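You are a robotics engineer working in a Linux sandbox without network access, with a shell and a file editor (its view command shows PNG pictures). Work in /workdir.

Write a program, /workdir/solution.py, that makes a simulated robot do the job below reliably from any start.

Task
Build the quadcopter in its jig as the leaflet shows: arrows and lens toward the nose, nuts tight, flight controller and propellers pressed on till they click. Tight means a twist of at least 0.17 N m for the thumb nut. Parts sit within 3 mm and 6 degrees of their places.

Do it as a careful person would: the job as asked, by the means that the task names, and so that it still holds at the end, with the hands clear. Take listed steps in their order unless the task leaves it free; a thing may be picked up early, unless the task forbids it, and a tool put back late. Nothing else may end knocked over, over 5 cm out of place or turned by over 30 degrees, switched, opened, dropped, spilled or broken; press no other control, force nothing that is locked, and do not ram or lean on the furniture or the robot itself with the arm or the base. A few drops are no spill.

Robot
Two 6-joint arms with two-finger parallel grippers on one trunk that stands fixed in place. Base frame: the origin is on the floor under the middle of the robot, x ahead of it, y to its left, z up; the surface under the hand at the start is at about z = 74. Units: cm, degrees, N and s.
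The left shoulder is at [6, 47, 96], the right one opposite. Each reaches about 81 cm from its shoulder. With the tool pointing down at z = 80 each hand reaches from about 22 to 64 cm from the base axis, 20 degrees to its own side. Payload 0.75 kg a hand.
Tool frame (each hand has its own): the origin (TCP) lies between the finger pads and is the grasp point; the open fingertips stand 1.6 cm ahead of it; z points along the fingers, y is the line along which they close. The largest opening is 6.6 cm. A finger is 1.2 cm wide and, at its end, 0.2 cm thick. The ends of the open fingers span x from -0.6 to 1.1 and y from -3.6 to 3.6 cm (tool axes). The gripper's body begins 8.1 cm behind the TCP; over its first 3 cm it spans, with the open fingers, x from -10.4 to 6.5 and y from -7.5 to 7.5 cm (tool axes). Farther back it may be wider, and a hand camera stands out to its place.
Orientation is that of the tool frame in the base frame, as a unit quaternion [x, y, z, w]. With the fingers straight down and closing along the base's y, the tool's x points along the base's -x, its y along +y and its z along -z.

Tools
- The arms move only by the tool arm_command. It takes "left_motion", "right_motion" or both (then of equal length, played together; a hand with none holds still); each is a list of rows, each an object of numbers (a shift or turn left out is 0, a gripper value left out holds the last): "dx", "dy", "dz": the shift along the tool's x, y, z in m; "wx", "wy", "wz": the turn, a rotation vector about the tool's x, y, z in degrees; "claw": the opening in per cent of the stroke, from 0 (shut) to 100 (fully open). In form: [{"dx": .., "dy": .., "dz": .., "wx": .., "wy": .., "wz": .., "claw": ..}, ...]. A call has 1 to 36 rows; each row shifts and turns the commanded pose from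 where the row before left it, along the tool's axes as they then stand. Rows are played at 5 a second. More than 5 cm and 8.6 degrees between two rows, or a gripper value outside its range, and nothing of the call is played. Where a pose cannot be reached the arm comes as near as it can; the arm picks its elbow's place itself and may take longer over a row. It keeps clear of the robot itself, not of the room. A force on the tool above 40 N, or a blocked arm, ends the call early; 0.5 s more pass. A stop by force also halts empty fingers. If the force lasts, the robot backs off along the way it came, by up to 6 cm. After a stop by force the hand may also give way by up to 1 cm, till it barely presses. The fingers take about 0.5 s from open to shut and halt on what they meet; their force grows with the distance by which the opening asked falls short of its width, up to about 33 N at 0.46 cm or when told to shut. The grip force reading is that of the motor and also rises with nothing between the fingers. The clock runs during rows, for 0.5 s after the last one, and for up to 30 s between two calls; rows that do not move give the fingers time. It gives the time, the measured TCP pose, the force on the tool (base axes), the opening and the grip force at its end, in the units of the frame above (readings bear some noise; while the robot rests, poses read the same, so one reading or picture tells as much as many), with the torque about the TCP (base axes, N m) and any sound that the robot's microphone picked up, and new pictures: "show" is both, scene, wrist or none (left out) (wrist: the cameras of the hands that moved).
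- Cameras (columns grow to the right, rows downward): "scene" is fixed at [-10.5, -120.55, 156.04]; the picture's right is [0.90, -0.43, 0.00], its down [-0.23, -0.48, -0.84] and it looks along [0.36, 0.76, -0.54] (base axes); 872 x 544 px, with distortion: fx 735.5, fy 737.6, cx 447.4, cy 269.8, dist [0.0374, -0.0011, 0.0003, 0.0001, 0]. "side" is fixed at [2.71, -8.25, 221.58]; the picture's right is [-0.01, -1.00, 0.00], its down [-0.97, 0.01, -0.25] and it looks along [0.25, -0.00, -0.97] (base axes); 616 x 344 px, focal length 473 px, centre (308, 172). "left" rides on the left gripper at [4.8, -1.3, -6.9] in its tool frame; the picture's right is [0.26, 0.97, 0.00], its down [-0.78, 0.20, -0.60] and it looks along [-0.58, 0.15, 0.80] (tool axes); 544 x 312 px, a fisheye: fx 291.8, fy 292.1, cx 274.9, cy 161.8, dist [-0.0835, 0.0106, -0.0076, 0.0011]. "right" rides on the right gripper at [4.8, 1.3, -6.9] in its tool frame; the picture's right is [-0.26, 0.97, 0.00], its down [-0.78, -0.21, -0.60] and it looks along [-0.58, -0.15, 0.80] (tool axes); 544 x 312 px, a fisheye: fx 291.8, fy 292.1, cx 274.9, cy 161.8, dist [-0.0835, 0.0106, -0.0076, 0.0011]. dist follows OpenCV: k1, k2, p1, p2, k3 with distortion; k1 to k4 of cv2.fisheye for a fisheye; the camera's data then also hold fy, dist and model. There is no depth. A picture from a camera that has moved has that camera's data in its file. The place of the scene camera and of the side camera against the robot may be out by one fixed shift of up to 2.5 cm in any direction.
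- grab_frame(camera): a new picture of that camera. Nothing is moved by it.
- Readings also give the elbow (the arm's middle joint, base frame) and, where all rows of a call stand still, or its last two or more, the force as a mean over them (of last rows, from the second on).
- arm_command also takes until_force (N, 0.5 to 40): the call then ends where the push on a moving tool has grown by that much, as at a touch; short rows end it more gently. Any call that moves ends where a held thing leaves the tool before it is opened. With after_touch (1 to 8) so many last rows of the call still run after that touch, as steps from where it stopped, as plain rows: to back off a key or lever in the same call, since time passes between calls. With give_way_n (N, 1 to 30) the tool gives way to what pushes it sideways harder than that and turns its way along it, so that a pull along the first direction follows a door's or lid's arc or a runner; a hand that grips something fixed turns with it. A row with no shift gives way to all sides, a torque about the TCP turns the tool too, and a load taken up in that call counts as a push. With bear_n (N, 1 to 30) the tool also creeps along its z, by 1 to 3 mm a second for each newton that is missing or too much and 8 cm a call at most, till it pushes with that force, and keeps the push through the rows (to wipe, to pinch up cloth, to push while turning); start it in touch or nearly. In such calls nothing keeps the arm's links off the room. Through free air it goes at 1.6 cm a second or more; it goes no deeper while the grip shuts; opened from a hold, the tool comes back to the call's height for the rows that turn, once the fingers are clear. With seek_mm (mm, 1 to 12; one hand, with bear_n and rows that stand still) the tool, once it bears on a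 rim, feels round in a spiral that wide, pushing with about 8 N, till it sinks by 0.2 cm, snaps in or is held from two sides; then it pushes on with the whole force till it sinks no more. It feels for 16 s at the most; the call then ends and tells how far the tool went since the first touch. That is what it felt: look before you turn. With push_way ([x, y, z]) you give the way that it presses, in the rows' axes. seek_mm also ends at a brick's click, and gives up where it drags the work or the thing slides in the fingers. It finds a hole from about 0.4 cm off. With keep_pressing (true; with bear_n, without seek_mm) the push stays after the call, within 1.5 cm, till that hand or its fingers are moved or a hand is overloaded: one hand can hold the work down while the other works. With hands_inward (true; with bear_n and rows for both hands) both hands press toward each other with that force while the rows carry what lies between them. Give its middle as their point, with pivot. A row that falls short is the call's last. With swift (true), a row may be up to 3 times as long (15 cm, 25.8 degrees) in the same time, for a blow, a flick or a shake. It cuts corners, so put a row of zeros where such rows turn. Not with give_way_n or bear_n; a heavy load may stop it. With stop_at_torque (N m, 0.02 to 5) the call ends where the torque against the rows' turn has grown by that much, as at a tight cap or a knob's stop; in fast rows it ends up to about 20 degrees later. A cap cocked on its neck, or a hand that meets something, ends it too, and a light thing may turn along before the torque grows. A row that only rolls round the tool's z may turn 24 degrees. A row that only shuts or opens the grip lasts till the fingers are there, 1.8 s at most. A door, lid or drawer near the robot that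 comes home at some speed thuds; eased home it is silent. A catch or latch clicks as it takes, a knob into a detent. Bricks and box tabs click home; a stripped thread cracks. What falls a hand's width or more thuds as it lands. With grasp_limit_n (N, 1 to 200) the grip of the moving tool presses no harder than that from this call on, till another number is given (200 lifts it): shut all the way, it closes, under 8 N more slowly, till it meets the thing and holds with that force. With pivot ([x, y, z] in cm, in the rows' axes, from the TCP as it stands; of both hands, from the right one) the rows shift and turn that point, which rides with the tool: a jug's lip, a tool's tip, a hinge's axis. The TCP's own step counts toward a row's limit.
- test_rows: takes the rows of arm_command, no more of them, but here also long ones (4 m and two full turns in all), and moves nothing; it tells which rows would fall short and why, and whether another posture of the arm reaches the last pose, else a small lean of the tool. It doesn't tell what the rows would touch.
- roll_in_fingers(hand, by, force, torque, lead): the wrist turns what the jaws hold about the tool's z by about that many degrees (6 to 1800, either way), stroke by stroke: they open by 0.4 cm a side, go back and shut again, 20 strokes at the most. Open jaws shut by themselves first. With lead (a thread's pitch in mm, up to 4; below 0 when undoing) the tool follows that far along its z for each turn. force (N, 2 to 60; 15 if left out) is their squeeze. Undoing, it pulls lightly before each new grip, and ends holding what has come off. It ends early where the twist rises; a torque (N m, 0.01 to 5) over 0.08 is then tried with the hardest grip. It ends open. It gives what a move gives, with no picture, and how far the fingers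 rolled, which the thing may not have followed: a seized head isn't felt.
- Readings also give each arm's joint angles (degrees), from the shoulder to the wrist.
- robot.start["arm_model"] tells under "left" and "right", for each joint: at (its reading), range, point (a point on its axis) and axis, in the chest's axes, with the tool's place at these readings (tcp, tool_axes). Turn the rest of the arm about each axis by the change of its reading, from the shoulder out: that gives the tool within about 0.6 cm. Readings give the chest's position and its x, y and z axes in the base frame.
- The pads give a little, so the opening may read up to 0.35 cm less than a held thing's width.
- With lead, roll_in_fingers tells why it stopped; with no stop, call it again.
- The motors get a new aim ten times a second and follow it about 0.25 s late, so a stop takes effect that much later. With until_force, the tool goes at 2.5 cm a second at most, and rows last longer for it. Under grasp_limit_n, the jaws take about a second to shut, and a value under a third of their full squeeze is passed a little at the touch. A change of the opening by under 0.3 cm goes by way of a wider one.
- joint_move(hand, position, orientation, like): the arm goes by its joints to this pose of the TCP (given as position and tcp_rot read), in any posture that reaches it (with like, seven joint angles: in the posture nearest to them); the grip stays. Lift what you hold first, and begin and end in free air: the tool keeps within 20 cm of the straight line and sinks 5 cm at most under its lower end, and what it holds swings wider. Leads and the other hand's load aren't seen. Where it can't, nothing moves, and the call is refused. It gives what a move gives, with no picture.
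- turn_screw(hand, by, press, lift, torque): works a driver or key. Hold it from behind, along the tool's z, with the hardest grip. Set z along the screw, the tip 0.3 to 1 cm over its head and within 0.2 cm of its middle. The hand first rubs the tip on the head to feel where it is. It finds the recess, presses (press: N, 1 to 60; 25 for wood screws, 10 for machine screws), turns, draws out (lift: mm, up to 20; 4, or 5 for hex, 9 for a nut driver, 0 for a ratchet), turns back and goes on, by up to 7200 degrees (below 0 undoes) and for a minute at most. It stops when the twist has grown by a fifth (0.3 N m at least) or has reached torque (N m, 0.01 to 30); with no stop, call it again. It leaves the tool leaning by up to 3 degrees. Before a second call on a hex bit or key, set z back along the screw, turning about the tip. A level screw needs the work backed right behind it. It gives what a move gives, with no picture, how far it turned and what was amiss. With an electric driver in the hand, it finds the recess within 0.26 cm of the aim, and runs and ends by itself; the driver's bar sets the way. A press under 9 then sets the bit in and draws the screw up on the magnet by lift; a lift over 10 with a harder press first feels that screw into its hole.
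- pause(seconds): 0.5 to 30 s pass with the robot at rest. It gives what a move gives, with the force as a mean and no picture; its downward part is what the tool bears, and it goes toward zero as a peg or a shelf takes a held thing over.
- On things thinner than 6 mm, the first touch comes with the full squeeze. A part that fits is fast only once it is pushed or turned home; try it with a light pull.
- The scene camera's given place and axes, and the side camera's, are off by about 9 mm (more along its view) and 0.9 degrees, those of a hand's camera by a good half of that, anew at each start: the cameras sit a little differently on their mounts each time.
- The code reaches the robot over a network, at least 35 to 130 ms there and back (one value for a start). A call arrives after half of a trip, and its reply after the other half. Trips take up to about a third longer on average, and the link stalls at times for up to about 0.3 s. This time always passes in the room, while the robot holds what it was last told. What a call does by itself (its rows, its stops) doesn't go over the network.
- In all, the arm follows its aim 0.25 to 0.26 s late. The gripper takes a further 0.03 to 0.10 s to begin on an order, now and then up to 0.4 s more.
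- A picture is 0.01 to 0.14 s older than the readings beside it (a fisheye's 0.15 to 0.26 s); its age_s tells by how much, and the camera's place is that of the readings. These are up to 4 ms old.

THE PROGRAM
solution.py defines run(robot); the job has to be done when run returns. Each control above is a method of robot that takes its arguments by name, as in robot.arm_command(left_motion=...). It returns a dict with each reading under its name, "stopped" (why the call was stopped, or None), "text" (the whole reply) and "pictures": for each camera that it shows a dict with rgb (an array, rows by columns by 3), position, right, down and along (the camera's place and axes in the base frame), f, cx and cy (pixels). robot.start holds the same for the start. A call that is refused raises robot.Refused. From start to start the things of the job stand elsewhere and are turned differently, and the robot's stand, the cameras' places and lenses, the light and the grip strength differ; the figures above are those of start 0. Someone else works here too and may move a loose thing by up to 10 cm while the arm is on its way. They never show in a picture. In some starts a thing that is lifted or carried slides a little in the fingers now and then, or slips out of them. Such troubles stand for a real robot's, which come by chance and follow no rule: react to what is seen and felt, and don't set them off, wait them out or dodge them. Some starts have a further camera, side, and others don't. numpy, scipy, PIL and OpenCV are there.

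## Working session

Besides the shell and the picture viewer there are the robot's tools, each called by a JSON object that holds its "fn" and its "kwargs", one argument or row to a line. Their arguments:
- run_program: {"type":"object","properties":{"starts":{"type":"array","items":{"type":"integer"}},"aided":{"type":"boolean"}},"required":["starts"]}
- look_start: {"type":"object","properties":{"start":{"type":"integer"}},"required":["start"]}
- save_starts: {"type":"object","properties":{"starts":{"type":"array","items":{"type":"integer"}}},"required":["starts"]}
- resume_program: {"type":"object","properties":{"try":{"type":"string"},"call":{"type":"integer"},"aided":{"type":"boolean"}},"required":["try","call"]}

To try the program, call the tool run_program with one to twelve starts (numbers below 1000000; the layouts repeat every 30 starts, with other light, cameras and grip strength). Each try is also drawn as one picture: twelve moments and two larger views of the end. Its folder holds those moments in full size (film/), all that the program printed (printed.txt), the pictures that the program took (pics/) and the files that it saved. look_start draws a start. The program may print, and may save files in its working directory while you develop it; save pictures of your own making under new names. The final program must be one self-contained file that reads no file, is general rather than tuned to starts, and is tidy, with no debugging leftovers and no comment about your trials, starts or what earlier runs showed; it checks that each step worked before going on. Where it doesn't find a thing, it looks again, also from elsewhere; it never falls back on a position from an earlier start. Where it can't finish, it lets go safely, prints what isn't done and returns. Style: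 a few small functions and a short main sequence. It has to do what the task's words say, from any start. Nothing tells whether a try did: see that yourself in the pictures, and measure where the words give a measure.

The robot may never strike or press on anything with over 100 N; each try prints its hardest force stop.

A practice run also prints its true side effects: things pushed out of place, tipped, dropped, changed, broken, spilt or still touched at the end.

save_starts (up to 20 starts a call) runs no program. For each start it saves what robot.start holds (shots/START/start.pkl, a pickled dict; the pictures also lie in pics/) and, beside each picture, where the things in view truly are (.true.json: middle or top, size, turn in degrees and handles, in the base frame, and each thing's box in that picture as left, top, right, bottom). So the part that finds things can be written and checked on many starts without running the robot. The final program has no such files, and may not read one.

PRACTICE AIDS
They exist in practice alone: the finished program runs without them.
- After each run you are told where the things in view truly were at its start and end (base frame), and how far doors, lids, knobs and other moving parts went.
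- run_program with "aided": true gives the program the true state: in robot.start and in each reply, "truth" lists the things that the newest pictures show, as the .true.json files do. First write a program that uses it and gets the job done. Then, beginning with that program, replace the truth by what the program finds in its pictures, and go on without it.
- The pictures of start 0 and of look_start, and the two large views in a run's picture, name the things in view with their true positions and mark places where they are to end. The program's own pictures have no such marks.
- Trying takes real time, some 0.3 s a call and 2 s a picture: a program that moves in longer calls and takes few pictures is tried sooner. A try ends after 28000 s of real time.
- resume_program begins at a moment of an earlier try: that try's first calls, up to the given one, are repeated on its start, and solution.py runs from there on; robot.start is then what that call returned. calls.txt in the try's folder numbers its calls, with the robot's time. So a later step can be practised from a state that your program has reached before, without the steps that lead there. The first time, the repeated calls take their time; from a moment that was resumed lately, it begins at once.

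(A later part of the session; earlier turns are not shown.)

```bash
cd /workdir; f(){ echo "== $1 $2"; grep -v "lower\|attempt [1-9]" runs/029_start$1/trace.txt | grep -B$3 -A$4 "^\[$2\].*MISHAP" | cut -c1-130; }; f 66 252 9 12; f 67 665 7 3; f 72 434 8 9; f 74 619 11 8; f 78 204 5 14
```

```text
== 66 252
  mount silver arm [51.3 33.8] 3.3 left 0 [ 2.6  2.6  2.1  0.   0.  45. ]
    see silver arm 0.76 [-0.12  0.01  0.33  0.67  1.74  0.35]
    see silver arm 0.72 [ 0.04 -0.01 -0.07  0.32 -0.59  0.14]
    miss [0.2 0.6 0.5]
    see silver arm 0.68 [ 0.1   0.03 -0.13 -0.49 -0.65 -0.37]
    opening 1.35 held [ 0.22  0.07 -0.05 -0.44 -0.98 -0.24]
    load [0.47, 0.69] 285 [ 0.01  0.04 -0.01  0.26  0.5  -0.58]
[252] t=362 picked silver arm
Trying again: a pose is out of reach
[252] t=362 MISHAP a pose is out of reach
    load [0.54, 0.54, 0.6] 284 [-0. -0.  0.  0. -0. -0.]
    see silver arm 0.73 [-0.01 -0.01  0.08  0.31 -0.2  -0.47]
[265] t=377 ready 1
  mount silver arm [40.2 18. ] 4.1 left 0 [ 2.6  2.6  2.1  0.   0.  45. ]
    see silver arm 0.79 [-0.06 -0.04  0.17  0.57  0.84  0.21]
    see silver arm 0.69 [ 0.07  0.05 -0.21 -0.49 -0.98 -0.15]
    miss [-0.3 -0.3  0.3]
    see silver arm 0.64 [ 0.04  0.02 -0.03 -0.27 -0.32 -0.17]
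    opening 1.35 held [ 0.02 -0.   -0.01 -0.15 -0.19 -0.03]
    load [0.24, 0.51, 0.58] 274 [-0.05  0.04 -0.07  0.1   0.3   0.44]
[276] t=388 picked silver arm
Trying again: a pose is out of reach
== 67 665
    see camera 0.71 [ 0.07 -0.05 -0.02 -0.66 -0.52 -0.94]
    miss [-0.9 -0.8 -0.2]
    see camera 0.59 [ 0.14 -0.02 -0.04  0.17 -0.62 -0.04]
    opening 2.3 held [ 0.19  0.08  0.04  0.47 -0.71 -0.08]
    load [0.3, 0.62] 250 [-0.01 -0.05 -0.05 -0.05 -2.26 -0.21]
[665] t=798 picked camera
Trying again: a pose is out of reach
[665] t=798 MISHAP a pose is out of reach
    load [0.39, 0.42, 0.42] 248 [ 0. -0.  0. -0.  0.  0.]
    see camera 0.66 [-0.17 -0.03 -0.01 -0.45 -0.4  -0.93]
[678] t=816 ready 6
== 72 434
    see power board 0.79 [ 0.03 -0.05 -0.01 -0.74  0.47  0.16]
    see power board 0.77 [ 0.    0.02 -0.01 -0.16  0.16  0.03]
    miss [1.1 1.2 3.9]
    miss [0.4 0.8 3.4]
    miss [0.5 1.  3.3]
    miss [ 1.1 -0.8  2.8]
    see power board 0.21 [ 0.  0.  0.  0.  0. -0.]
Trying again: a power board is not between the fingers
[434] t=593 MISHAP a power board is not between the fingers
   found [('power board', 0.53, [33.8, -23.6, 75.0], 1)] missing []
[452] t=612 ready 4
  mount power board [ 32.9 -23.9] 6.9 right 13 [ 0.   0.   2.6  0.   0.  -0. ]
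    see power board 0.79 [ 0.07  0.12 -0.28 -0.   -0.86  0.2 ]
    see power board 0.74 [-0.01  0.    0.02  0.8  -0.62 -0.07]
    miss [1.3 1.5 3.3]
    miss [1.  0.3 2.5]
    miss [1.2 1.2 2.6]
    miss [0.8 0.8 2.7]
== 74 619
    jig 0.66 667 [-0.02 -0.08 -0.03  0.22 -0.06  0.16]
   check spacer 0.57 [-0.02 -0.03  0.02  0.13  0.09 -0.02]
[606] t=819 ready 10
  mount spacer [ 67.9 -28.9] 3.2 right 19 [ 2.6  2.6  2.8  0.   0.  15. ]
    see spacer 0.61 [ 0.09 -0.03  0.02 -0.31  0.21  0.  ]
    see spacer 0.69 [-0.04 -0.01  0.03 -0.41  0.79  0.  ]
    miss [-1.1 -0.5 -1.7]
    miss [1.4 0.9 1.7]
    miss [-3.3 -1.3 -4.5]
    miss [3.3 1.2 5.4]
Trying again: something is in the way of the fingers
[619] t=833 MISHAP something is in the way of the fingers
[622] t=837 ready 10
  mount spacer [ 67.9 -28.9] 3.4 right 19 [2.6 2.6 2.8 0.  0.  0. ]
    see spacer 0.79 [-0.12  0.07  0.04  0.08 -0.12 -0.  ]
    see spacer 0.72 [ 0.03 -0.   -0.02  0.09  0.11 -0.  ]
    miss [0.3 0.4 0.7]
    see spacer 0.66 [ 0.01 -0.    0.03 -0.   -0.02 -0.01]
    opening 1.18 held [-0.02 -0.03  0.03 -0.19  0.18 -0.16]
    load [0.5, 0.54, 0.61] 78 [ 0.02 -0.    0.01  0.01 -0.27  0.01]
== 78 204
   check orange arm 0.55 [-0.02  0.03  0.03 -0.21  0.39 -0.02]
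[199] t=309 ready 1
  mount silver arm [32.3 14.4] 11.1 right 24 [ 2.6  2.6  2.1  0.   0.  45. ]
    see silver arm 0.72 [ 0.16  0.04 -0.19  0.56  0.32 -0.33]
Trying again: the silver arm needs another grip
[204] t=325 MISHAP the silver arm needs another grip
[207] t=329 ready 1
  relay silver arm [49.2 19.5] 5.0 left 1 [ 28.    0.   74.3  -5.3  -5.3 -89.9]
    see silver arm 0.65 [-0.03  0.19 -0.12 -0.25  0.18  0.29]
    see silver arm 0.56 [ 0.   -0.02  0.04 -0.25 -0.24 -0.14]
    miss [-0.8  0.6 -0.6]
    see silver arm 0.55 [-0.01 -0.01  0.03 -0.04 -0.06 -0.09]
    opening 2.65 held [-0.02 -0.08  0.1  -0.22 -0.03 -0.11]
    load [0.11, 0.27, 0.46] 799 [ 0.36  0.05  0.    1.69 -1.39 -7.15]
    load [0.43, 0.62] 791 [ 0.01 -0.    0.   -1.7   1.04 -0.99]
    see silver arm 0.6 [ 0.09 -0.63 -0.02  1.12  0.3   4.31]
[232] t=366 ready 1
  mount silver arm [27.4 -0.1] 2.4 right 0 [  -2.6   -2.6    2.1   -0.    -0.  -135. ]
    see silver arm 0.9 [ 0.05 -0.09  0.37  2.7  -1.9  -0.35]
Trying again: the silver arm needs another grip
```

```bash
cd /workdir; f(){ echo "== $1 $2"; grep -v "lower\|attempt [1-9].*[^0] offset\|miss " runs/029_start$1/trace.txt | grep -B$3 "^\[$2\].*MISHAP" | awk '/mount /{s=""} {s=s"\n"$0} END{print s}' | head -$4 | cut -c1-110; }; f 67 607 120 30; f 76 583 120 30; f 77 627 120 30
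```

```text
== 67 607

  mount flight controller [ 36.8 -24.6] 7.4 right 43 [0.  0.  3.8 0.  0.  0. ]
    see flight controller 0.89 [ 0.14  0.09  0.09 -0.13  0.5   0.35]
    see flight controller 0.85 [ 0.01 -0.06  0.06 -0.25  0.52 -0.04]
    see flight controller 0.85 [ 0.    0.03 -0.01  0.67 -0.23 -0.01]
    opening 3.5 held [ 0.04  0.1   0.01  0.86 -0.39  0.  ]
    load [0.31, 0.85] 255 [-0.02 -0.04 -0.05 -0.09  0.31  0.07]
[445] t=589 picked flight controller
    load [0.77, 0.76] 254 [ 0. -0.  0.  0.  0. -0.]
    jig 0.59 797 [-0.04  0.11  0.07 -0.07  0.23  0.21]
    carrier 0.46 446 [-0.03  0.04  0.01  0.03  0.1  -0.69]
    load [0.62, 0.62] 254 [-0. -0. -0. -0. -0.  0.]
    jig 0.58 792 [-0.02  0.11  0.09  0.    0.23  0.16]
    carrier 0.31 389 [-0.03  0.01 -0.   -0.   -0.05  0.03]
    load [0.55, 0.55] 254 [-0. -0. -0. -0. -0.  0.]
    jig 0.58 816 [-0.02  0.09  0.07 -0.01  0.22  0.11]
    carrier 0.34 401 [-0.03  0.01 -0.    0.01 -0.07  0.03]
   mouth lies deeper by -0.21
   attempt 0 offset [-0.2  0.2] depth -0.06
   attempt 1 offset [-0.4  0.5] depth -0.13
   attempt 2 offset [-0.2 -0.2] depth -0.13
   attempt 3 offset [0.1 0.7] depth -0.07
   attempt 4 offset [-0.8  0.1] depth -0.11
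   attempt 5 offset [ 0.4 -0.1] depth -0.11
   attempt 6 offset [-0.4  1. ] depth -0.04
   attempt 7 offset [-0.6 -0.5] depth -0.15
    load [0.8, 0.8] 254 [-0. -0. -0. -0.  0.  0.]
    jig 0.63 754 [ 0.    0.02  0.07 -0.    0.2   0.08]
    carrier 0.45 433 [ 0.01  0.03 -0.01 -0.2   0.05 -0.54]
    load [0.63, 0.63] 254 [-0. -0. -0. -0. -0.  0.]
== 76 583

  mount silver arm [27.9  7.8] 3.5 right 7 [  -2.6   -2.6    2.1   -0.    -0.  -135. ]
    see silver arm 0.87 [-0.11 -0.05 -0.3   0.03 -1.56 -0.11]
    see silver arm 0.75 [-0.12  0.05 -0.22  0.66  1.23  0.16]
    see silver arm 0.74 [-0.02  0.01  0.04  2.09  0.    0.03]
    opening 1.33 held [ 0.09 -0.03  0.09  2.13 -0.04 -0.04]
    load [0.36, 0.8] 265 [-0.01 -0.05 -0.02  0.8  -0.22 -0.5 ]
[335] t=482 picked silver arm
    load [0.75, 0.77] 141 [-0.  0.  0.  0. -0.  0.]
    jig 0.78 635 [-0.03  0.02 -0.04 -0.29 -0.19 -0.13]
    load [0.72, 0.76] 135 [-0.  0.  0.  0. -0.  0.]
    jig 0.75 663 [-0.01  0.02 -0.02 -0.31 -0.2  -0.18]
    load [0.7, 0.72] 132 [ 0.  0.  0.  0. -0.  0.]
    jig 0.78 636 [ 0.01  0.08 -0.02 -0.23 -0.21 -0.15]
   mouth lies deeper by 0.13
   attempt 0 offset [-1.   0.9] depth 4.05
   attempt 1 offset [-1.2  1.1] depth 0.05
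   attempt 2 offset [-0.9  0.4] depth 4.07
   attempt 3 offset [-0.6  1.3] depth 0.06
   attempt 4 offset [-1.6  0.8] depth 4.06
   attempt 5 offset [-0.4  0.5] depth 4.04
   attempt 6 offset [-1.2  1.7] depth 0.03
   attempt 7 offset [-1.4  0.1] depth 4.06
    load [0.65, 0.75] 145 [-0.03 -0.    0.05  0.02  0.34  0.21]
    jig 0.78 620 [-0.02  0.01 -0.02 -0.02 -0.23 -0.08]
    load [0.75, 0.77] 132 [ 0. -0.  0.  0.  0. -0.]
    jig 0.76 666 [-0.01  0.02 -0.01 -0.03 -0.24 -0.03]
    load [0.72, 0.75] 131 [ 0.  0.  0.  0. -0.  0.]
    jig 0.76 648 [-0.01 -0.   -0.02 -0.06 -0.25 -0.07]
   mouth lies deeper by 0.16
== 77 627

  mount power board [ 33.2 -11.6] 5.2 left 19 [0.  0.  2.6 0.  0.  0. ]
    see power board 0.64 [-0.02  0.04  0.07  0.27  0.65 -0.08]
    see power board 0.62 [-0.    0.02  0.01  0.02  0.06 -0.17]
    see power board 0.35 [ 0.13 -0.29  0.1  -0.24  0.12 -0.04]
    opening 3.7 held [ 0.13 -0.37 -0.29  0.3   0.32  0.23]
    load [0.19, 0.55, 0.56] 716 [-0.2   0.06  0.18  0.43  0.04  0.61]
[380] t=510 picked power board
    load [0.49, 0.52, 0.52] 722 [ 0. -0.  0.  0.  0. -0.]
    jig 0.85 303 [-0.03  0.07  0.01 -0.08  0.14  0.02]
    load [0.48, 0.51, 0.52] 720 [ 0. -0.  0.  0.  0. -0.]
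    jig 0.86 333 [-0.01  0.07  0.02 -0.1   0.14  0.09]
    load [0.47, 0.51, 0.52] 719 [ 0. -0.  0.  0.  0. -0.]
    jig 0.86 328 [ 0.02  0.08  0.04 -0.08  0.09  0.14]
   mouth lies deeper by 0.02
   attempt 0 offset [-0.5 -0.5] depth 3.29
   attempt 1 offset [-0.7 -0.3] depth 3.31
   attempt 2 offset [-0.4 -1. ] depth 0.04
   attempt 3 offset [-0.1 -0.1] depth 3.32
   attempt 4 offset [-1.1 -0.6] depth 3.28
   attempt 5 offset [ 0.1 -0.9] depth 0.05
   attempt 6 offset [-0.7  0.2] depth 3.29
   attempt 7 offset [-0.9 -1.3] depth 0.08
    load [0.46, 0.49, 0.52] 728 [ 0. -0.  0.  0.  0. -0.]
    jig 0.83 301 [-0.01  0.07  0.01 -0.07  0.14  0.08]
    load [0.45, 0.51, 0.51] 721 [ 0.  0.  0.  0.  0. -0.]
    jig 0.85 329 [-0.02  0.05  0.04 -0.06  0.08  0.13]
    load [0.44, 0.49, 0.5] 720 [ 0.  0.  0.  0.  0. -0.]
    jig 0.85 329 [ 0.01  0.08  0.02 -0.04  0.08  0.05]
   mouth lies deeper by 0.03
```

```bash
cd /workdir; wc -l src/*.py; cat src/a_head.py src/b_solids.py
```

```text
   91 src/a_head.py
  137 src/b_solids.py
  246 src/c_vision.py
  145 src/d_map.py
  237 src/e_arm.py
   76 src/f_space.py
  162 src/g_survey.py
  117 src/h_parts.py
  181 src/i_grips.py
  337 src/j_moves.py
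  230 src/k_job.py
 1959 total
"""Builds the quadcopter in its jig, guided by the two hand cameras.

Lengths are in cm, angles in degrees, poses are 4 x 4 matrices. Every part has a 3-D model whose
edges are fitted to the pictures: on the table to grasp it, in the fingers to know how it is held,
and on the jig to check that it sits. The jig, fitted in the same way, tells where the hand truly is.
"""
import itertools
from collections import Counter
from functools import lru_cache

import cv2
import numpy as np
from scipy.optimize import least_squares
from scipy.spatial import ConvexHull
from scipy.spatial.transform import Rotation

inv, norm = np.linalg.inv, np.linalg.norm


class Mishap(Exception):
    """A step has failed, but may be tried again."""


class Lost(Mishap):
    """A part has to be looked for anew."""

    def __init__(self, thing, why):
        super().__init__(f'a {thing.name} {why}')
        self.thing = thing


# ---------------------------------------------------------------- poses

def rot(axis, degrees):
    c, s = np.cos(np.radians(degrees)), np.sin(np.radians(degrees))
    i, j, k = {'x': (0, 1, 2), 'y': (1, 2, 0), 'z': (2, 0, 1)}[axis]
    R = np.zeros((*c.shape, 3, 3))
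    R[..., i, i], R[..., j, j], R[..., j, k], R[..., k, j], R[..., k, k] = 1, c, -s, s, c
    return R


def pose(position=(0, 0, 0), R=np.eye(3)):
    T = np.eye(4)
    T[:3, :3], T[:3, 3] = R, position
    return T


def flat(x, y, z, yaw=0.0):
    return pose((x, y, z), rot('z', yaw))


def lifted(T, height):
    return pose((0, 0, height)) @ T


def backed(T, way):
    return T @ pose((0, 0, -way))


def move(T, points):
    return np.asarray(points, float) @ T[:3, :3].T + T[:3, 3]


def from_vector(v):
    """The pose that shifts by v[:3] and turns by the rotation vector v[3:]."""
    return pose(v[:3], cv2.Rodrigues(np.radians(np.asarray(v[3:], float)))[0])


def to_vector(T):
    return np.r_[T[:3, 3], Rotation.from_matrix(T[:3, :3]).as_rotvec(degrees=True)]


def blend(A, B, share):
    return A @ from_vector(to_vector(inv(A) @ B) * share)


def yaw_of(T):
    return np.degrees(np.arctan2(T[1, 0], T[0, 0]))


def tilt_of(T):
    return np.degrees(np.arccos(np.clip(abs(T[2, 2]), 0, 1)))


def wrapped(degrees, period=360):
    return (degrees + period / 2) % period - period / 2


def unit(v):
    return v / (norm(v, axis=-1, keepdims=True) + 1e-12)


# ---------------------------------------------------------------- models of the things

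TABLE = 74.0
EDGE_WEIGHT = 0.5
COLOURS = dict(  # red, green, blue and shine
    table=(135, 180, 158, 0), board=(205, 200, 188, 0), orange=(228, 115, 45, 0.1), disc=(172, 174, 186, 0.2),
    navy=(52, 60, 84, 0.05), carbon=(72, 72, 74, 0.15), seat=(135, 150, 195, 0.05), steel=(165, 165, 160, 0.25),
    black=(25, 26, 26, 0.1), red=(140, 35, 35, 0.2), brass=(160, 125, 50, 0.35), white=(225, 225, 220, 0),
    blue=(50, 100, 190, 0.05), pcb=(35, 66, 48, 0.17), yellow=(200, 160, 40, 0.05), silver=(175, 178, 182, 0.2),
    anodised=(205, 100, 25, 0.32))


class Solid:
    """The convex hull of some points, in one colour."""

    def __init__(self, points, colour):
        self.points, self.paint, self.colour = np.asarray(points, float), colour, COLOURS[colour]
        hull = ConvexHull(self.points)
        self.planes = np.unique(hull.equations.round(7), axis=0)
        face, corner = np.nonzero(hull.neighbors > np.arange(len(hull.neighbors))[:, None])
        normals = np.stack([hull.equations[face, :3], hull.equations[hull.neighbors[face, corner], :3]], 1)
        real = (normals[:, 0] * normals[:, 1]).sum(1) < 0.9999
        self.edges = hull.simplices[face[:, None], (corner[:, None] + (1, 2)) % 3][real]
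        self.normals, self.faces = normals[real], hull.simplices


class Model:
    def __init__(self, *solids):
        self.solids = solids
        self.ends = np.concatenate([s.points[s.edges] for s in solids])
        self.normals = np.concatenate([s.normals for s in solids])
        self.sharp = (self.normals[:, 0] * self.normals[:, 1]).sum(1) < 0.5
        self.owner = np.concatenate([np.full(len(s.edges), i) for i, s in enumerate(solids)])
        self.centres = np.array([(s.points.min(0) + s.points.max(0)) / 2 for s in solids])
        self.radii = np.array([norm(s.points - c, axis=1).max() for s, c in zip(solids, self.centres)])
        self.low, self.high = self.ends.min((0, 1)), self.ends.max((0, 1))


def prism(corners, z0, z1, colour):
    return Solid([(x, y, z) for z in (z0, z1) for x, y in corners], colour)


def box(x0, x1, y0, y1, z0, z1, colour):
    return prism([(x0, y0), (x1, y0), (x1, y1), (x0, y1)], z0, z1, colour)


def lathe(rings, colour, x=0.0, y=0.0, T=np.eye(4), sides=24):
    """A round solid from its (radius, height) rings."""
    angles = np.arange(sides) * 2 * np.pi / sides
    mean = 2 / (1 + np.sinc(1 / sides))
    return Solid(move(T, [(x + mean * r * np.cos(a), y + mean * r * np.sin(a), z) for r, z in rings for a in angles]), colour)


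def cylinder(r, z0, z1, colour, x=0.0, y=0.0, **options):
    return lathe([(r, z0), (r, z1)], colour, x, y, **options)


def spot(r, z, colour, x=0.0, y=0.0):
    return cylinder(r, z - 0.01, z + 0.005, colour, x, y)


def arrow(z, tip, neck, tail, head, shaft):
    return [prism([(tip, 0), (neck, head), (neck, -head)], z - 0.01, z + 0.005, 'white'),
            box(neck - 0.01, tail, -shaft, shaft, z - 0.01, z + 0.005, 'white')]


# The jig's x points away from its nose. A part's origin is the middle of its underside
# (of a motor arm: its hole for the post), and its x is the jig's once it is mounted.
CORNERS = ((1, 1), (1, -1), (-1, 1), (-1, -1))
BOARD, DECK, POST, POST_TOP, MOTOR = 0.8, 2.1, 2.6, 6.4, 9.05


def jig_model():
    solids = [box(-11.75, 11.75, -11.75, 11.75, 0, BOARD, 'board'), box(-7.47, 4.66, -4.05, 4.05, BOARD, 1.6, 'navy'),
              box(-6.8, 4.0, -3.4, 3.4, 1.5, DECK, 'carbon')]
    solids += [box(*wall, DECK, 3.1, 'seat') for wall in (
        (-6.56, -6.34, -1.56, 1.56), (-4.09, -3.87, -1.56, 1.56), (-6.56, -3.87, -1.56, -1.34), (-6.56, -3.87, 1.34, 1.56))]
    for a, b in CORNERS:
        solids += [spot(1.9, BOARD, 'disc' if a == b else 'orange', 9 * a, 9 * b),
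                   cylinder(0.24, DECK, POST_TOP, 'steel', POST * a, POST * b, sides=10),
                   cylinder(0.19, DECK, DECK + 0.38, 'steel', POST * a / 2, POST * b / 2, sides=8)]
    return Model(*solids)


def arm_model(colour):
    return Model(box(-2.59, MOTOR, -0.7, 0.7, 0, 0.45, 'carbon'), box(2.8, 5.37, -0.58, 0.58, 0.45, 0.8, colour),
                 cylinder(1.48, 0, 0.45, 'carbon', MOTOR), cylinder(0.98, -1.3, 0, 'black', MOTOR),
                 cylinder(1.39, 0.45, 1.12, 'black', MOTOR), cylinder(1.39, 1.12, 2.27, colour, MOTOR),
                 cylinder(0.245, 2.27, 3.35, 'steel', MOTOR, sides=10),
                 spot(0.26, 0.45, 'black'), spot(0.23, 0.45, 'black', -1.9))


def propeller_model(colour, handed):
    stations = ((0.6, 0.42, 1.02, -0.43, 0.57), (1.4, 0.67, 1.06, -0.52, 0.51), (2.4, 0.965, 1.075, -0.68, 0.5),
                (3.4, 1.01, 1.03, -0.69, 0.54), (4.4, 0.865, 0.96, -0.64, 0.6), (5.4, 0.545, 0.92, -0.565, 0.72),
                (6.36, 0.01, 0.82, -0.335, 0.76))
    blades = [Solid([(way * x, way * handed * y, z + dz) for x, *edges in pair for y, z in (edges[:2], edges[2:])
                     for dz in (-0.03, 0.03)], colour) for way in (1, -1) for pair in itertools.pairwise(stations)]
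    return Model(lathe([(0.8, 0), (0.8, 1.49), (0.57, 1.78), (0.1, 1.87)], colour), *blades)


def leaflet_model():
    face = [(x + back, y, z) for x, z in ((0, 0), (14.8, 26.3)) for y in (-21, 21) for back in (0, 0.3)]
    return Model(Solid(face, 'white'))


@lru_cache(maxsize=64)
def fingers_model(opening):
    """Both fingers in the tool's frame."""
    wedge = [(0.88, 0, 1.63), (-0.08, 0, 1.67), (0.88, 0.1, 1.6), (-0.08, 0.1, 1.63), (2.11, 0.5, -3.93),
             (1.8, 2.42, -3.38), (-2.6, 0.33, -6.5), (-2.2, 2.3, -4.6), (2.1, 0.7, -7.5)]
    knuckle = [(1.6 + 1.1 * np.cos(a), y, -5.2 + 1.55 * np.sin(a)) for a in np.arange(10) * np.pi / 5 for y in (0.65, 2.55)]
    knuckle += [(x, y, -8.5) for x in (-2, 1.2) for y in (0.5, 3.2)]
    return Model(*(Solid([(x, side * (y + opening / 2), z) for x, y, z in points], 'black')
                   for side in (1, -1) for points in (wedge, knuckle)))


MODELS = {
    'jig': jig_model(),
    'leaflet': leaflet_model(),
    'rack': Model(box(-1.78, 1.78, -10.5, 10.5, 0, 0.5, 'board')),
    'rail': Model(box(-11.45, 11.45, -1.17, 1.17, 0, 0.45, 'board'), box(-10.45, 10.45, -0.5, 0.5, 0.45, 1.3, 'board')),
    'orange arm': arm_model('anodised'),
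    'silver arm': arm_model('silver'),
    'power board': Model(box(-3.4, 3.4, -3.4, 3.4, 0, 0.25, 'carbon'), box(-1.85, 1.85, -1.85, 1.85, 0.25, 1.15, 'pcb'),
                         *arrow(1.15, -1.45, -0.69, 0.02, 0.63, 0.22), box(0.74, 1.09, -0.79, 0.79, 1.15, 1.55, 'board'),
                         box(3.3, 5.2, -0.75, 0.75, 0.25, 1.0, 'yellow')),
    'flight controller': Model(box(-1.8, 1.8, -1.8, 1.8, 0, 1.2, 'blue'), *arrow(1.2, -1.15, 0.02, 1.12, 0.97, 0.35)),
    'camera': Model(box(-0.98, 0.98, -1.18, 1.18, 0, 2.78, 'red'), cylinder(0.74, 0.98, 1.98, 'black', T=pose((0, 0, 1.95), rot('y', -90)))),
    'spacer': Model(cylinder(0.64, 0, 2.6, 'red'), spot(0.27, 2.6, 'black')),
    'top plate': Model(box(-3.4, 3.4, -3.4, 3.4, 0, 0.25, 'carbon'), lathe([(1.24, 0.25), (1.24, 1.17), (1.06, 1.35)], 'white')),
    'nut': Model(cylinder(1.05, 0.45, 1.6, 'brass'), cylinder(0.65, 0, 0.46, 'brass'), spot(0.265, 1.6, 'black')),
    'orange propeller': propeller_model('orange', 1),
    'white propeller': propeller_model('white', -1),
}
```

```bash
cd /workdir; cat src/j_moves.py
```

```text
# ---------------------------------------------------------------- picking up and setting down

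HELD_DOUBT = np.array([0.12, 0.05, 0.12, 1.0, 2.5, 1.0])


def distance(A, B, model):
    """The most that any point of a model moves between two poses."""
    corners = model.ends[:, 0]
    return norm(move(A, corners) - move(B, corners), axis=1).max()


def see_load(bench, hand, view, fresh=False):
    """Finds how a fresh load lies in the fingers, or whether one has slid since; gives how far it has."""
    thing, tool = hand.load, view.T @ inv(hand.camera)
    pads, fits = tool @ pose((PAD_MIDDLE, 0, 1.1)), []
    for scale, reach, handicap in ((0.01, 2, 0.2 * fresh), (1, 12, 0.1), (4, 36, 0.25)):
        fit = Fit(view, [(thing.model, tool @ hand.held)], pads, scale * HELD_DOUBT, bench.bodies(thing), reach, 2.0)
        fits.append((fit.score - handicap, fit))
        if scale == 1 and max(fits[0][1].score, fit.score) > 0.55:
            break
    merit, fit = max(fits, key=lambda item: item[0])
    print('    load', [round(f.score, 2) for _, f in fits], fit.count, to_vector(inv(pads) @ fit.T).round(2))  #D
    before = hand.held
    if merit > 0.2:
        hand.held = inv(tool) @ fit.T @ inv(pads) @ tool @ hand.held
    thing.T = tool @ hand.held
    return distance(before, hand.held, thing.model)


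def see_thing(bench, hand, thing, reach):
    before = thing.T  #D
    score = observe(thing, hand.look(), bench.bodies(thing), reach)
    print('    see', thing.name, round(score, 2), to_vector(inv(before) @ thing.T).round(2))  #D
    return score


def grasp(bench, thing, grip):
    """Takes hold of a thing, looking at it on the way in."""
    hand, planned = grip.hand, thing.T
    above = (hand.reach(lifted(backed(planned @ grip.tool, back), up)) for back, up in ((6, 0), (4, 0), (2, 2), (0, 3)))
    bench.go(hand, next((q for q in above if q is not None), None), OPEN)
    thing.reset_doubt()
    if see_thing(bench, hand, thing, 24) < 0.35:
        raise Lost(thing, 'is not where it was')
    room = finger_room(thing.T @ grip.tool, grip.width, bench.bodies(thing))
    if not room or hand.reach(thing.T @ grip.tool) is None:
        raise Mishap(f'the {thing.name} needs another grip')
    hand.line(lifted(thing.T @ grip.tool, 2.0), opening=grip.width + 2 * max(room - 0.15, 0.25))
    if see_thing(bench, hand, thing, 10) < 0.35:
        raise Lost(thing, 'is not under the fingers')
    hand.close_in(thing.T @ grip.tool)
    if see_thing(bench, hand, thing, 8) < 0.25:
        raise Lost(thing, 'is not between the fingers')
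    held = inv(hand.T) @ thing.T
    hand.fingers(0)
    print('    opening', hand.opening, 'held', to_vector(grip.tool @ held).round(2))  #D
    if abs(hand.opening - grip.width + 0.1) > 0.35:
        hand.fingers(grip.width + 2 * room)
        raise Lost(thing, 'was missed')
    hand.width, hand.held = grip.width, pose((0, inv(grip.tool)[1, 3] - held[1, 3], 0)) @ held


def pick(bench, thing, grip):
    grasp(bench, thing, grip)
    grip.hand.load, thing.source = thing, thing.T
    draw_up(bench, grip.hand)
    see_load(bench, grip.hand, grip.hand.look(), fresh=True)


def load_pose(hand):
    return hand.T @ hand.held


def covered(model, T, bodies):
    """Whether some bodies are in the way of a thing that is lifted from this pose."""
    points = move(T, surface(model, 0.7))
    return clearance(np.concatenate([points + (0, 0, up) for up in np.arange(0.7, 7, 0.3)]), bodies, 1, 0) < 0.3


def draw_up(bench, hand):
    """Lifts the load: clear of the posts, or first sideways out from under what has been built."""
    model, T, built = hand.load.model, load_pose(hand), [thing.body for thing in bench.filled.values()]
    x, y, z = move(inv(bench.jig.T), T[:3, 3])
    if z < DECK and covered(model, T, built):
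        points = np.r_[move(T, surface(model, 0.7)), move(hand.T, gripper_points(hand.opening))] + (0, 0, 0.4)
        shifts = (rot('z', angle) @ (way, 0, 0) for way in (1.5, 3, 5, 8) for angle in range(0, 360, 20))
        for shift in (shift for shift in shifts if not covered(model, pose(shift) @ T, built)):
            if all(clearance(points + share * shift, bench.bodies(hand.load), 1) > 0.1 for share in (0.25, 0.5, 0.75, 1)):
                hand.step(lifted(hand.T, 0.4))
                hand.line(pose(shift) @ hand.T)
                break
    hand.line(lifted(hand.T, max(2.5, (POST_TOP + 1 - z) * (max(abs(x), abs(y)) < 4))))


def lower(hand, goal, height):
    """Steps the load down to a height over a pose; gives how far off that it ends."""
    hand.step(lifted(goal, height) @ inv(hand.held), steady=True)
    miss = (load_pose(hand) - lifted(goal, height))[:3, 3]
    print('    lower %.2f' % height, (10 * miss).round(1), hand.reply[f'{hand.side}_contact_force'])  #D
    return miss


def descend(hand, goal, depths):
    """Lowers the load to ever greater depths under a pose for as long as it follows; gives the depth reached."""
    for depth in depths:
        lag = lower(hand, goal, -depth)[2]
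        if lag > (0.26 if depth < 1 else 0.6):
            break
    return depth - lag


def carry(bench, hand, goal, height):
    """Brings the load to a height over its goal, and looks how it lies in the fingers then."""
    for _ in range(3):
        bench.go(hand, hand.reach(lifted(goal, height) @ inv(hand.held)))
        view = hand.look()
        if see_load(bench, hand, view) < 0.5:
            break
    return view


def open_up(bench, hand, thing):
    """Opens the fingers round a thing as far as there is room. What has clicked is kept pressed, as a pull would undo it."""
    if thing.mounted:
        hand.step(lifted(hand.T, -0.35), steady=True)
    else:
        hand.relax()
    hand.fingers(hand.opening + 2 * np.clip(finger_room(hand.T, hand.opening, bench.bodies(thing)) - 0.25, 0.3, 0.75))
    hand.step(lifted(hand.T, 1.8), steady=True)


def let_go(bench, hand, thing):
    if hand.load:
        thing.T, hand.load = load_pose(hand), None
    thing.reset_doubt()
    open_up(bench, hand, thing)
    hand.line(lifted(hand.T, 1.7))


def set_down(bench, hand, spot):
    thing = hand.load
    carry(bench, hand, spot, 2.5)
    hand.step(lifted(spot, 1.0) @ inv(hand.held))
    descend(hand, spot, (-0.2, 0.15, 0.4, 0.65))
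    let_go(bench, hand, thing)
    if see_thing(bench, hand, thing, 12) < 0.35:
        raise Lost(thing, 'is not where it was put')


# ---------------------------------------------------------------- mounting a part

PLAY = dict(board=(0.08, 0.08, 0.04, 0.3, 0.3, 1), arm=(0.12, 0.12, 0.08, 0.5, 0.4, 2))
PITCH, THREAD, NUT_WIDTH = 0.07, 0.42, HOLDS['nut'][0].width
FREE_TWIST, LEAST_TWIST = 0.08, 0.17


def see_goal(bench, view, seat, goal):
    """A goal as this picture shows it: by the jig, and by the seat's carrier, since that has some play."""
    built = [thing for thing in bench.things if thing.mounted and thing.kind not in ('arm', 'propeller')]
    fit = Fit(view, [thing.body for thing in built], bench.jig.T, (0.15, 0.15, 0.1, 0.2, 0.2, 0.3), bench.bodies(*built), 8)
    print('    jig', round(fit.score, 2), fit.count, to_vector(inv(bench.jig.T) @ fit.T).round(2))  #D
    shift = fit.T @ inv(bench.jig.T) if fit.score > 0.35 else np.eye(4)
    if seat.carrier:
        carrier = min((thing for thing in bench.things if thing.mounted and thing.kind == seat.carrier),
                      key=lambda thing: norm((thing.T - goal)[:2, 3]))
        T = shift @ carrier.T
        fit = Fit(view, [(carrier.model, T)], T, PLAY[seat.carrier], bench.bodies(carrier), 14, 2.0)
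        print('    carrier', round(fit.score, 2), fit.count, to_vector(inv(T) @ fit.T).round(2))  #D
        shift = fit.T @ inv(carrier.T) if fit.score > 0.35 else shift
    return shift @ goal


def line_up(bench, hand, seat, goal, drifts):
    """Rehearses the way down just above the guide and notes the hand's drift; gives the guide's mouth as seen."""
    mouth = lifted(see_goal(bench, carry(bench, hand, goal, seat.entry + 1.4), seat, goal), seat.entry)
    for _ in range(2):
        aim = pose(-np.mean(drifts, 0)) @ mouth
        hand.step(lifted(aim, 1.4) @ inv(hand.held))
        drifts.append(lower(hand, aim, 0.35))
        view = hand.look()
        see_load(bench, hand, view)
        mouth = lifted(see_goal(bench, view, seat, goal), seat.entry)
    return mouth


def feel_mouth(hand, mouth, drift):
    """Touches the guide beside its middle. A picture errs most along its line of sight, so the mouth is moved that way."""
    aim = pose(0.5 * unit(hand.T[:3, 1] * (1, 1, 0)) - drift) @ mouth
    hand.step(lifted(aim, 0.85) @ inv(hand.held))
    depth = descend(hand, aim, (0.35, 0.6, 0.85)) + drift[2]
    sight = (load_pose(hand) - hand.T @ hand.camera)[:3, 3]
    print('   mouth lies deeper by', round(depth, 2))  #D
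    return pose(-depth * np.r_[np.clip(0.7 * sight[:2] / sight[2], -0.8, 0.8), 1]) @ mouth if depth < 0.55 else mouth


def insert(bench, hand, seat, goal):
    """Gets the load onto its guide by light touches round the mouth, and down it; gives the pose that it has reached."""
    depths = [0.37] + [depth for depth in (0.7, 1.5, 2.5, 3.5) if depth < seat.travel - 0.1] + [seat.travel + 0.3]
    enough = max(0.12, min(0.7 * seat.travel, seat.travel - 0.15) if seat.carrier else seat.travel - 0.2)
    drifts, hand.clicked = [np.zeros(3)], False
    for attempt in range(48):
        if attempt % 8 == 0:
            mouth = feel_mouth(hand, line_up(bench, hand, seat, goal, drifts), np.mean(drifts, 0))
        offset = rot('z', 137.5 * attempt) @ (0.032 * attempt ** 0.5, 0, 0) - np.mean(drifts, 0) * (1, 1, 0)
        aim = pose(offset) @ mouth @ flat(0, 0, 0, 0.15 * attempt ** 0.5 * np.sin(attempt))
        hand.step(lifted(aim, 0.85) @ inv(hand.held))
        depth = descend(hand, aim, depths)
        print('   attempt', attempt, 'offset', (10 * (aim - mouth)[:2, 3]).round(1), 'depth', round(depth, 2))  #D
        if hand.clicked or depth > enough:
            return lifted(aim, -seat.travel)
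    raise Mishap(f'the {seat.name} does not go on')


def press_home(hand, goal, depths):
    """Presses the load ever harder toward a pose till it clicks."""
    for depth in depths:
        if not hand.clicked:
            lower(hand, goal, -depth)


def click_on(bench, hand, seat, goal):
    hand.clicked = False
    try:
        press_home(hand, insert(bench, hand, seat, goal), (0.6, 0.9, 1.2, 1.6, 2.0))
    except Mishap:
        if not hand.clicked:
            raise
    if not hand.clicked:
        raise Mishap(f'the {seat.name} does not click')


def longest_arc(bench, hand, nut, seated, tool):
    """The longest run of yaws through which a hand can turn a nut clockwise, with the tool at this pose to it."""
    yaws, points = np.arange(360, -360, -5), gripper_points(NUT_WIDTH + 0.7)
    tools = np.array([seated @ flat(0, 0, 0, yaw) @ tool for yaw in yaws])
    free = np.minimum(hand.margins(tools), hand.margins(lifted(tools, 2.5))).min(-1) > 3
    for k in np.flatnonzero(free[:72]):
        free[k::72] = clearance(move(tools[k], points), bench.bodies(nut), 0.3) > 0.1
    yaws = max(np.split(yaws, np.flatnonzero(~(free[1:] & free[:-1])) + 1), key=len)
    return yaws[len(yaws) // 16::3][:19] if len(yaws) > 1 else np.zeros(1)


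def turn(hand, axis, tool, yaws):
    """Turns what the fingers hold through some yaws, following its thread; gives the twist at the end."""
    hand.follow(backward(hand.side, np.array([axis @ flat(0, 0, PITCH * yaw / 360, yaw) @ tool for yaw in yaws])), swift=True)
    way = hand.T[:3, 2]
    return np.dot(hand.reply[f'{hand.side}_wrist_torque'], way) / way[2]


def start_nut(bench, hand, seat, goal):
    """Puts a nut on its post and turns it till its thread has caught."""
    yaws = longest_arc(bench, hand, hand.load, goal, inv(hand.held))
    goal = goal @ flat(0, 0, 0, yaws[0])
    insert(bench, hand, seat, goal)
    nut, axis = hand.load, lifted(flat(*load_pose(hand)[:3, 3], yaw_of(goal)), -0.2)
    nut.T, hand.load = lifted(goal, THREAD), None
    turn(hand, axis, inv(hand.held), yaws - yaws[0])
    let_go(bench, hand, nut)


def take_nut(bench, hand, nut, seated, tool):
    """Grips a nut on its post with the tool at this pose to its seat; gives the nut's pose."""
    bench.go(hand, hand.reach(lifted(seated @ tool, 2.3)), NUT_WIDTH + 1)
    nut.T, nut.doubt = flat(*nut.T[:3, 3], yaw_of(seated)), np.diag(np.square([0.1, 0.1, 0.05, 0.1, 0.1, 0.01]))
    if see_thing(bench, hand, nut, 14) < 0.3:
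        raise Lost(nut, 'has come off its post')
    axis = flat(*nut.T[:2, 3], max(nut.T[2, 3], seated[2, 3]), yaw_of(seated))
    hand.close_in(axis @ tool, 0.2)
    hand.fingers(0)
    return axis


def tighten(bench, nut, seated):
    """Screws a nut down stroke by stroke, till the twist has twice been high enough above that of its free run."""
    ways = [(hand, tool, longest_arc(bench, hand, nut, seated, tool))
            for hand in bench.hands for tool in (HOLDS['nut'][0].tool(0, tilt, 0, 0) for tilt in TILTS if abs(tilt) < 40)]
    hand, tool, yaws = max(ways, key=lambda way: np.log(len(way[2])) - tilt_of(way[1]) / 35)
    if len(yaws) < 3:
        raise Mishap('a nut is out of reach')
    twists, stroke = [FREE_TWIST] * 4, yaws[0] - yaws[-1]
    print('   strokes', hand.side, round(tilt_of(tool)), stroke)  #D
    for _ in range(9 * 360 // stroke):
        axis, slips = take_nut(bench, hand, nut, seated, flat(0, 0, 0, yaws[0]) @ tool), 0
        n = len(twists)  #D
        for piece in np.array_split(yaws[1:], (len(yaws) + 1) // 3):
            twists.append(turn(hand, lifted(axis, -0.1 - PITCH * yaws[0] / 360), tool, piece))
            rises = twists - np.minimum(np.median(twists), FREE_TWIST + 0.04)
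            tight, slips = (rises > LEAST_TWIST + 0.01).sum() > 1, slips + (slips > 0 or rises[-1] > 0.12)
            if tight or slips > 2 or hand.opening < NUT_WIDTH - 0.3:
                break
        print('    stroke z %.2f' % (nut.T[2, 3] - seated[2, 3]), np.round(twists[n:], 2), hand.opening)  #D
        open_up(bench, hand, nut)
        if tight:
            return hand
        nut.T = lifted(nut.T, max(-PITCH * stroke / 360, seated[2, 3] - nut.T[2, 3]))
    raise Lost(nut, 'does not come tight')


def check_seat(bench, hand, thing, seat, goal):
    """Makes sure by a picture that a part sits in its place."""
    view = hand.look()
    thing.T = seen = see_goal(bench, view, seat, goal)
    thing.doubt = np.diag(np.square([0.15, 0.15, 0.15, 1.5, 1.5, 3]))
    score = observe(thing, view, bench.bodies(thing))
    off = to_vector(inv(seen) @ thing.T)
    print('   check', thing.name, round(score, 2), off.round(2))  #D
    if score < 0.3 or norm(off[:3]) > 0.45 or norm(off[3:5]) > 6:
        raise Lost(thing, 'does not sit in its place')
    note_done(bench, thing, seat, goal)
    bench.setbacks = 0


def note_done(bench, thing, seat, goal):
    thing.T, thing.mounted, bench.filled[seat] = goal, True, thing


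def screw_down(bench, nut, seat, goal):
    check_seat(bench, tighten(bench, nut, goal), nut, seat, goal)


def mount(bench, hand, seat, goal):
    """Fits the load to its seat."""
    thing = hand.load
    checkpoint(bench, 'picked ' + thing.name)  #D
    if thing.kind == 'nut':
        start_nut(bench, hand, seat, goal)
        return screw_down(bench, thing, seat, goal)
    if seat.carrier:
        click_on(bench, hand, seat, goal)
        hand.load = None
        note_done(bench, thing, seat, goal)
    else:
        insert(bench, hand, seat, goal)
    let_go(bench, hand, thing)
    check_seat(bench, hand, thing, seat, goal)
```

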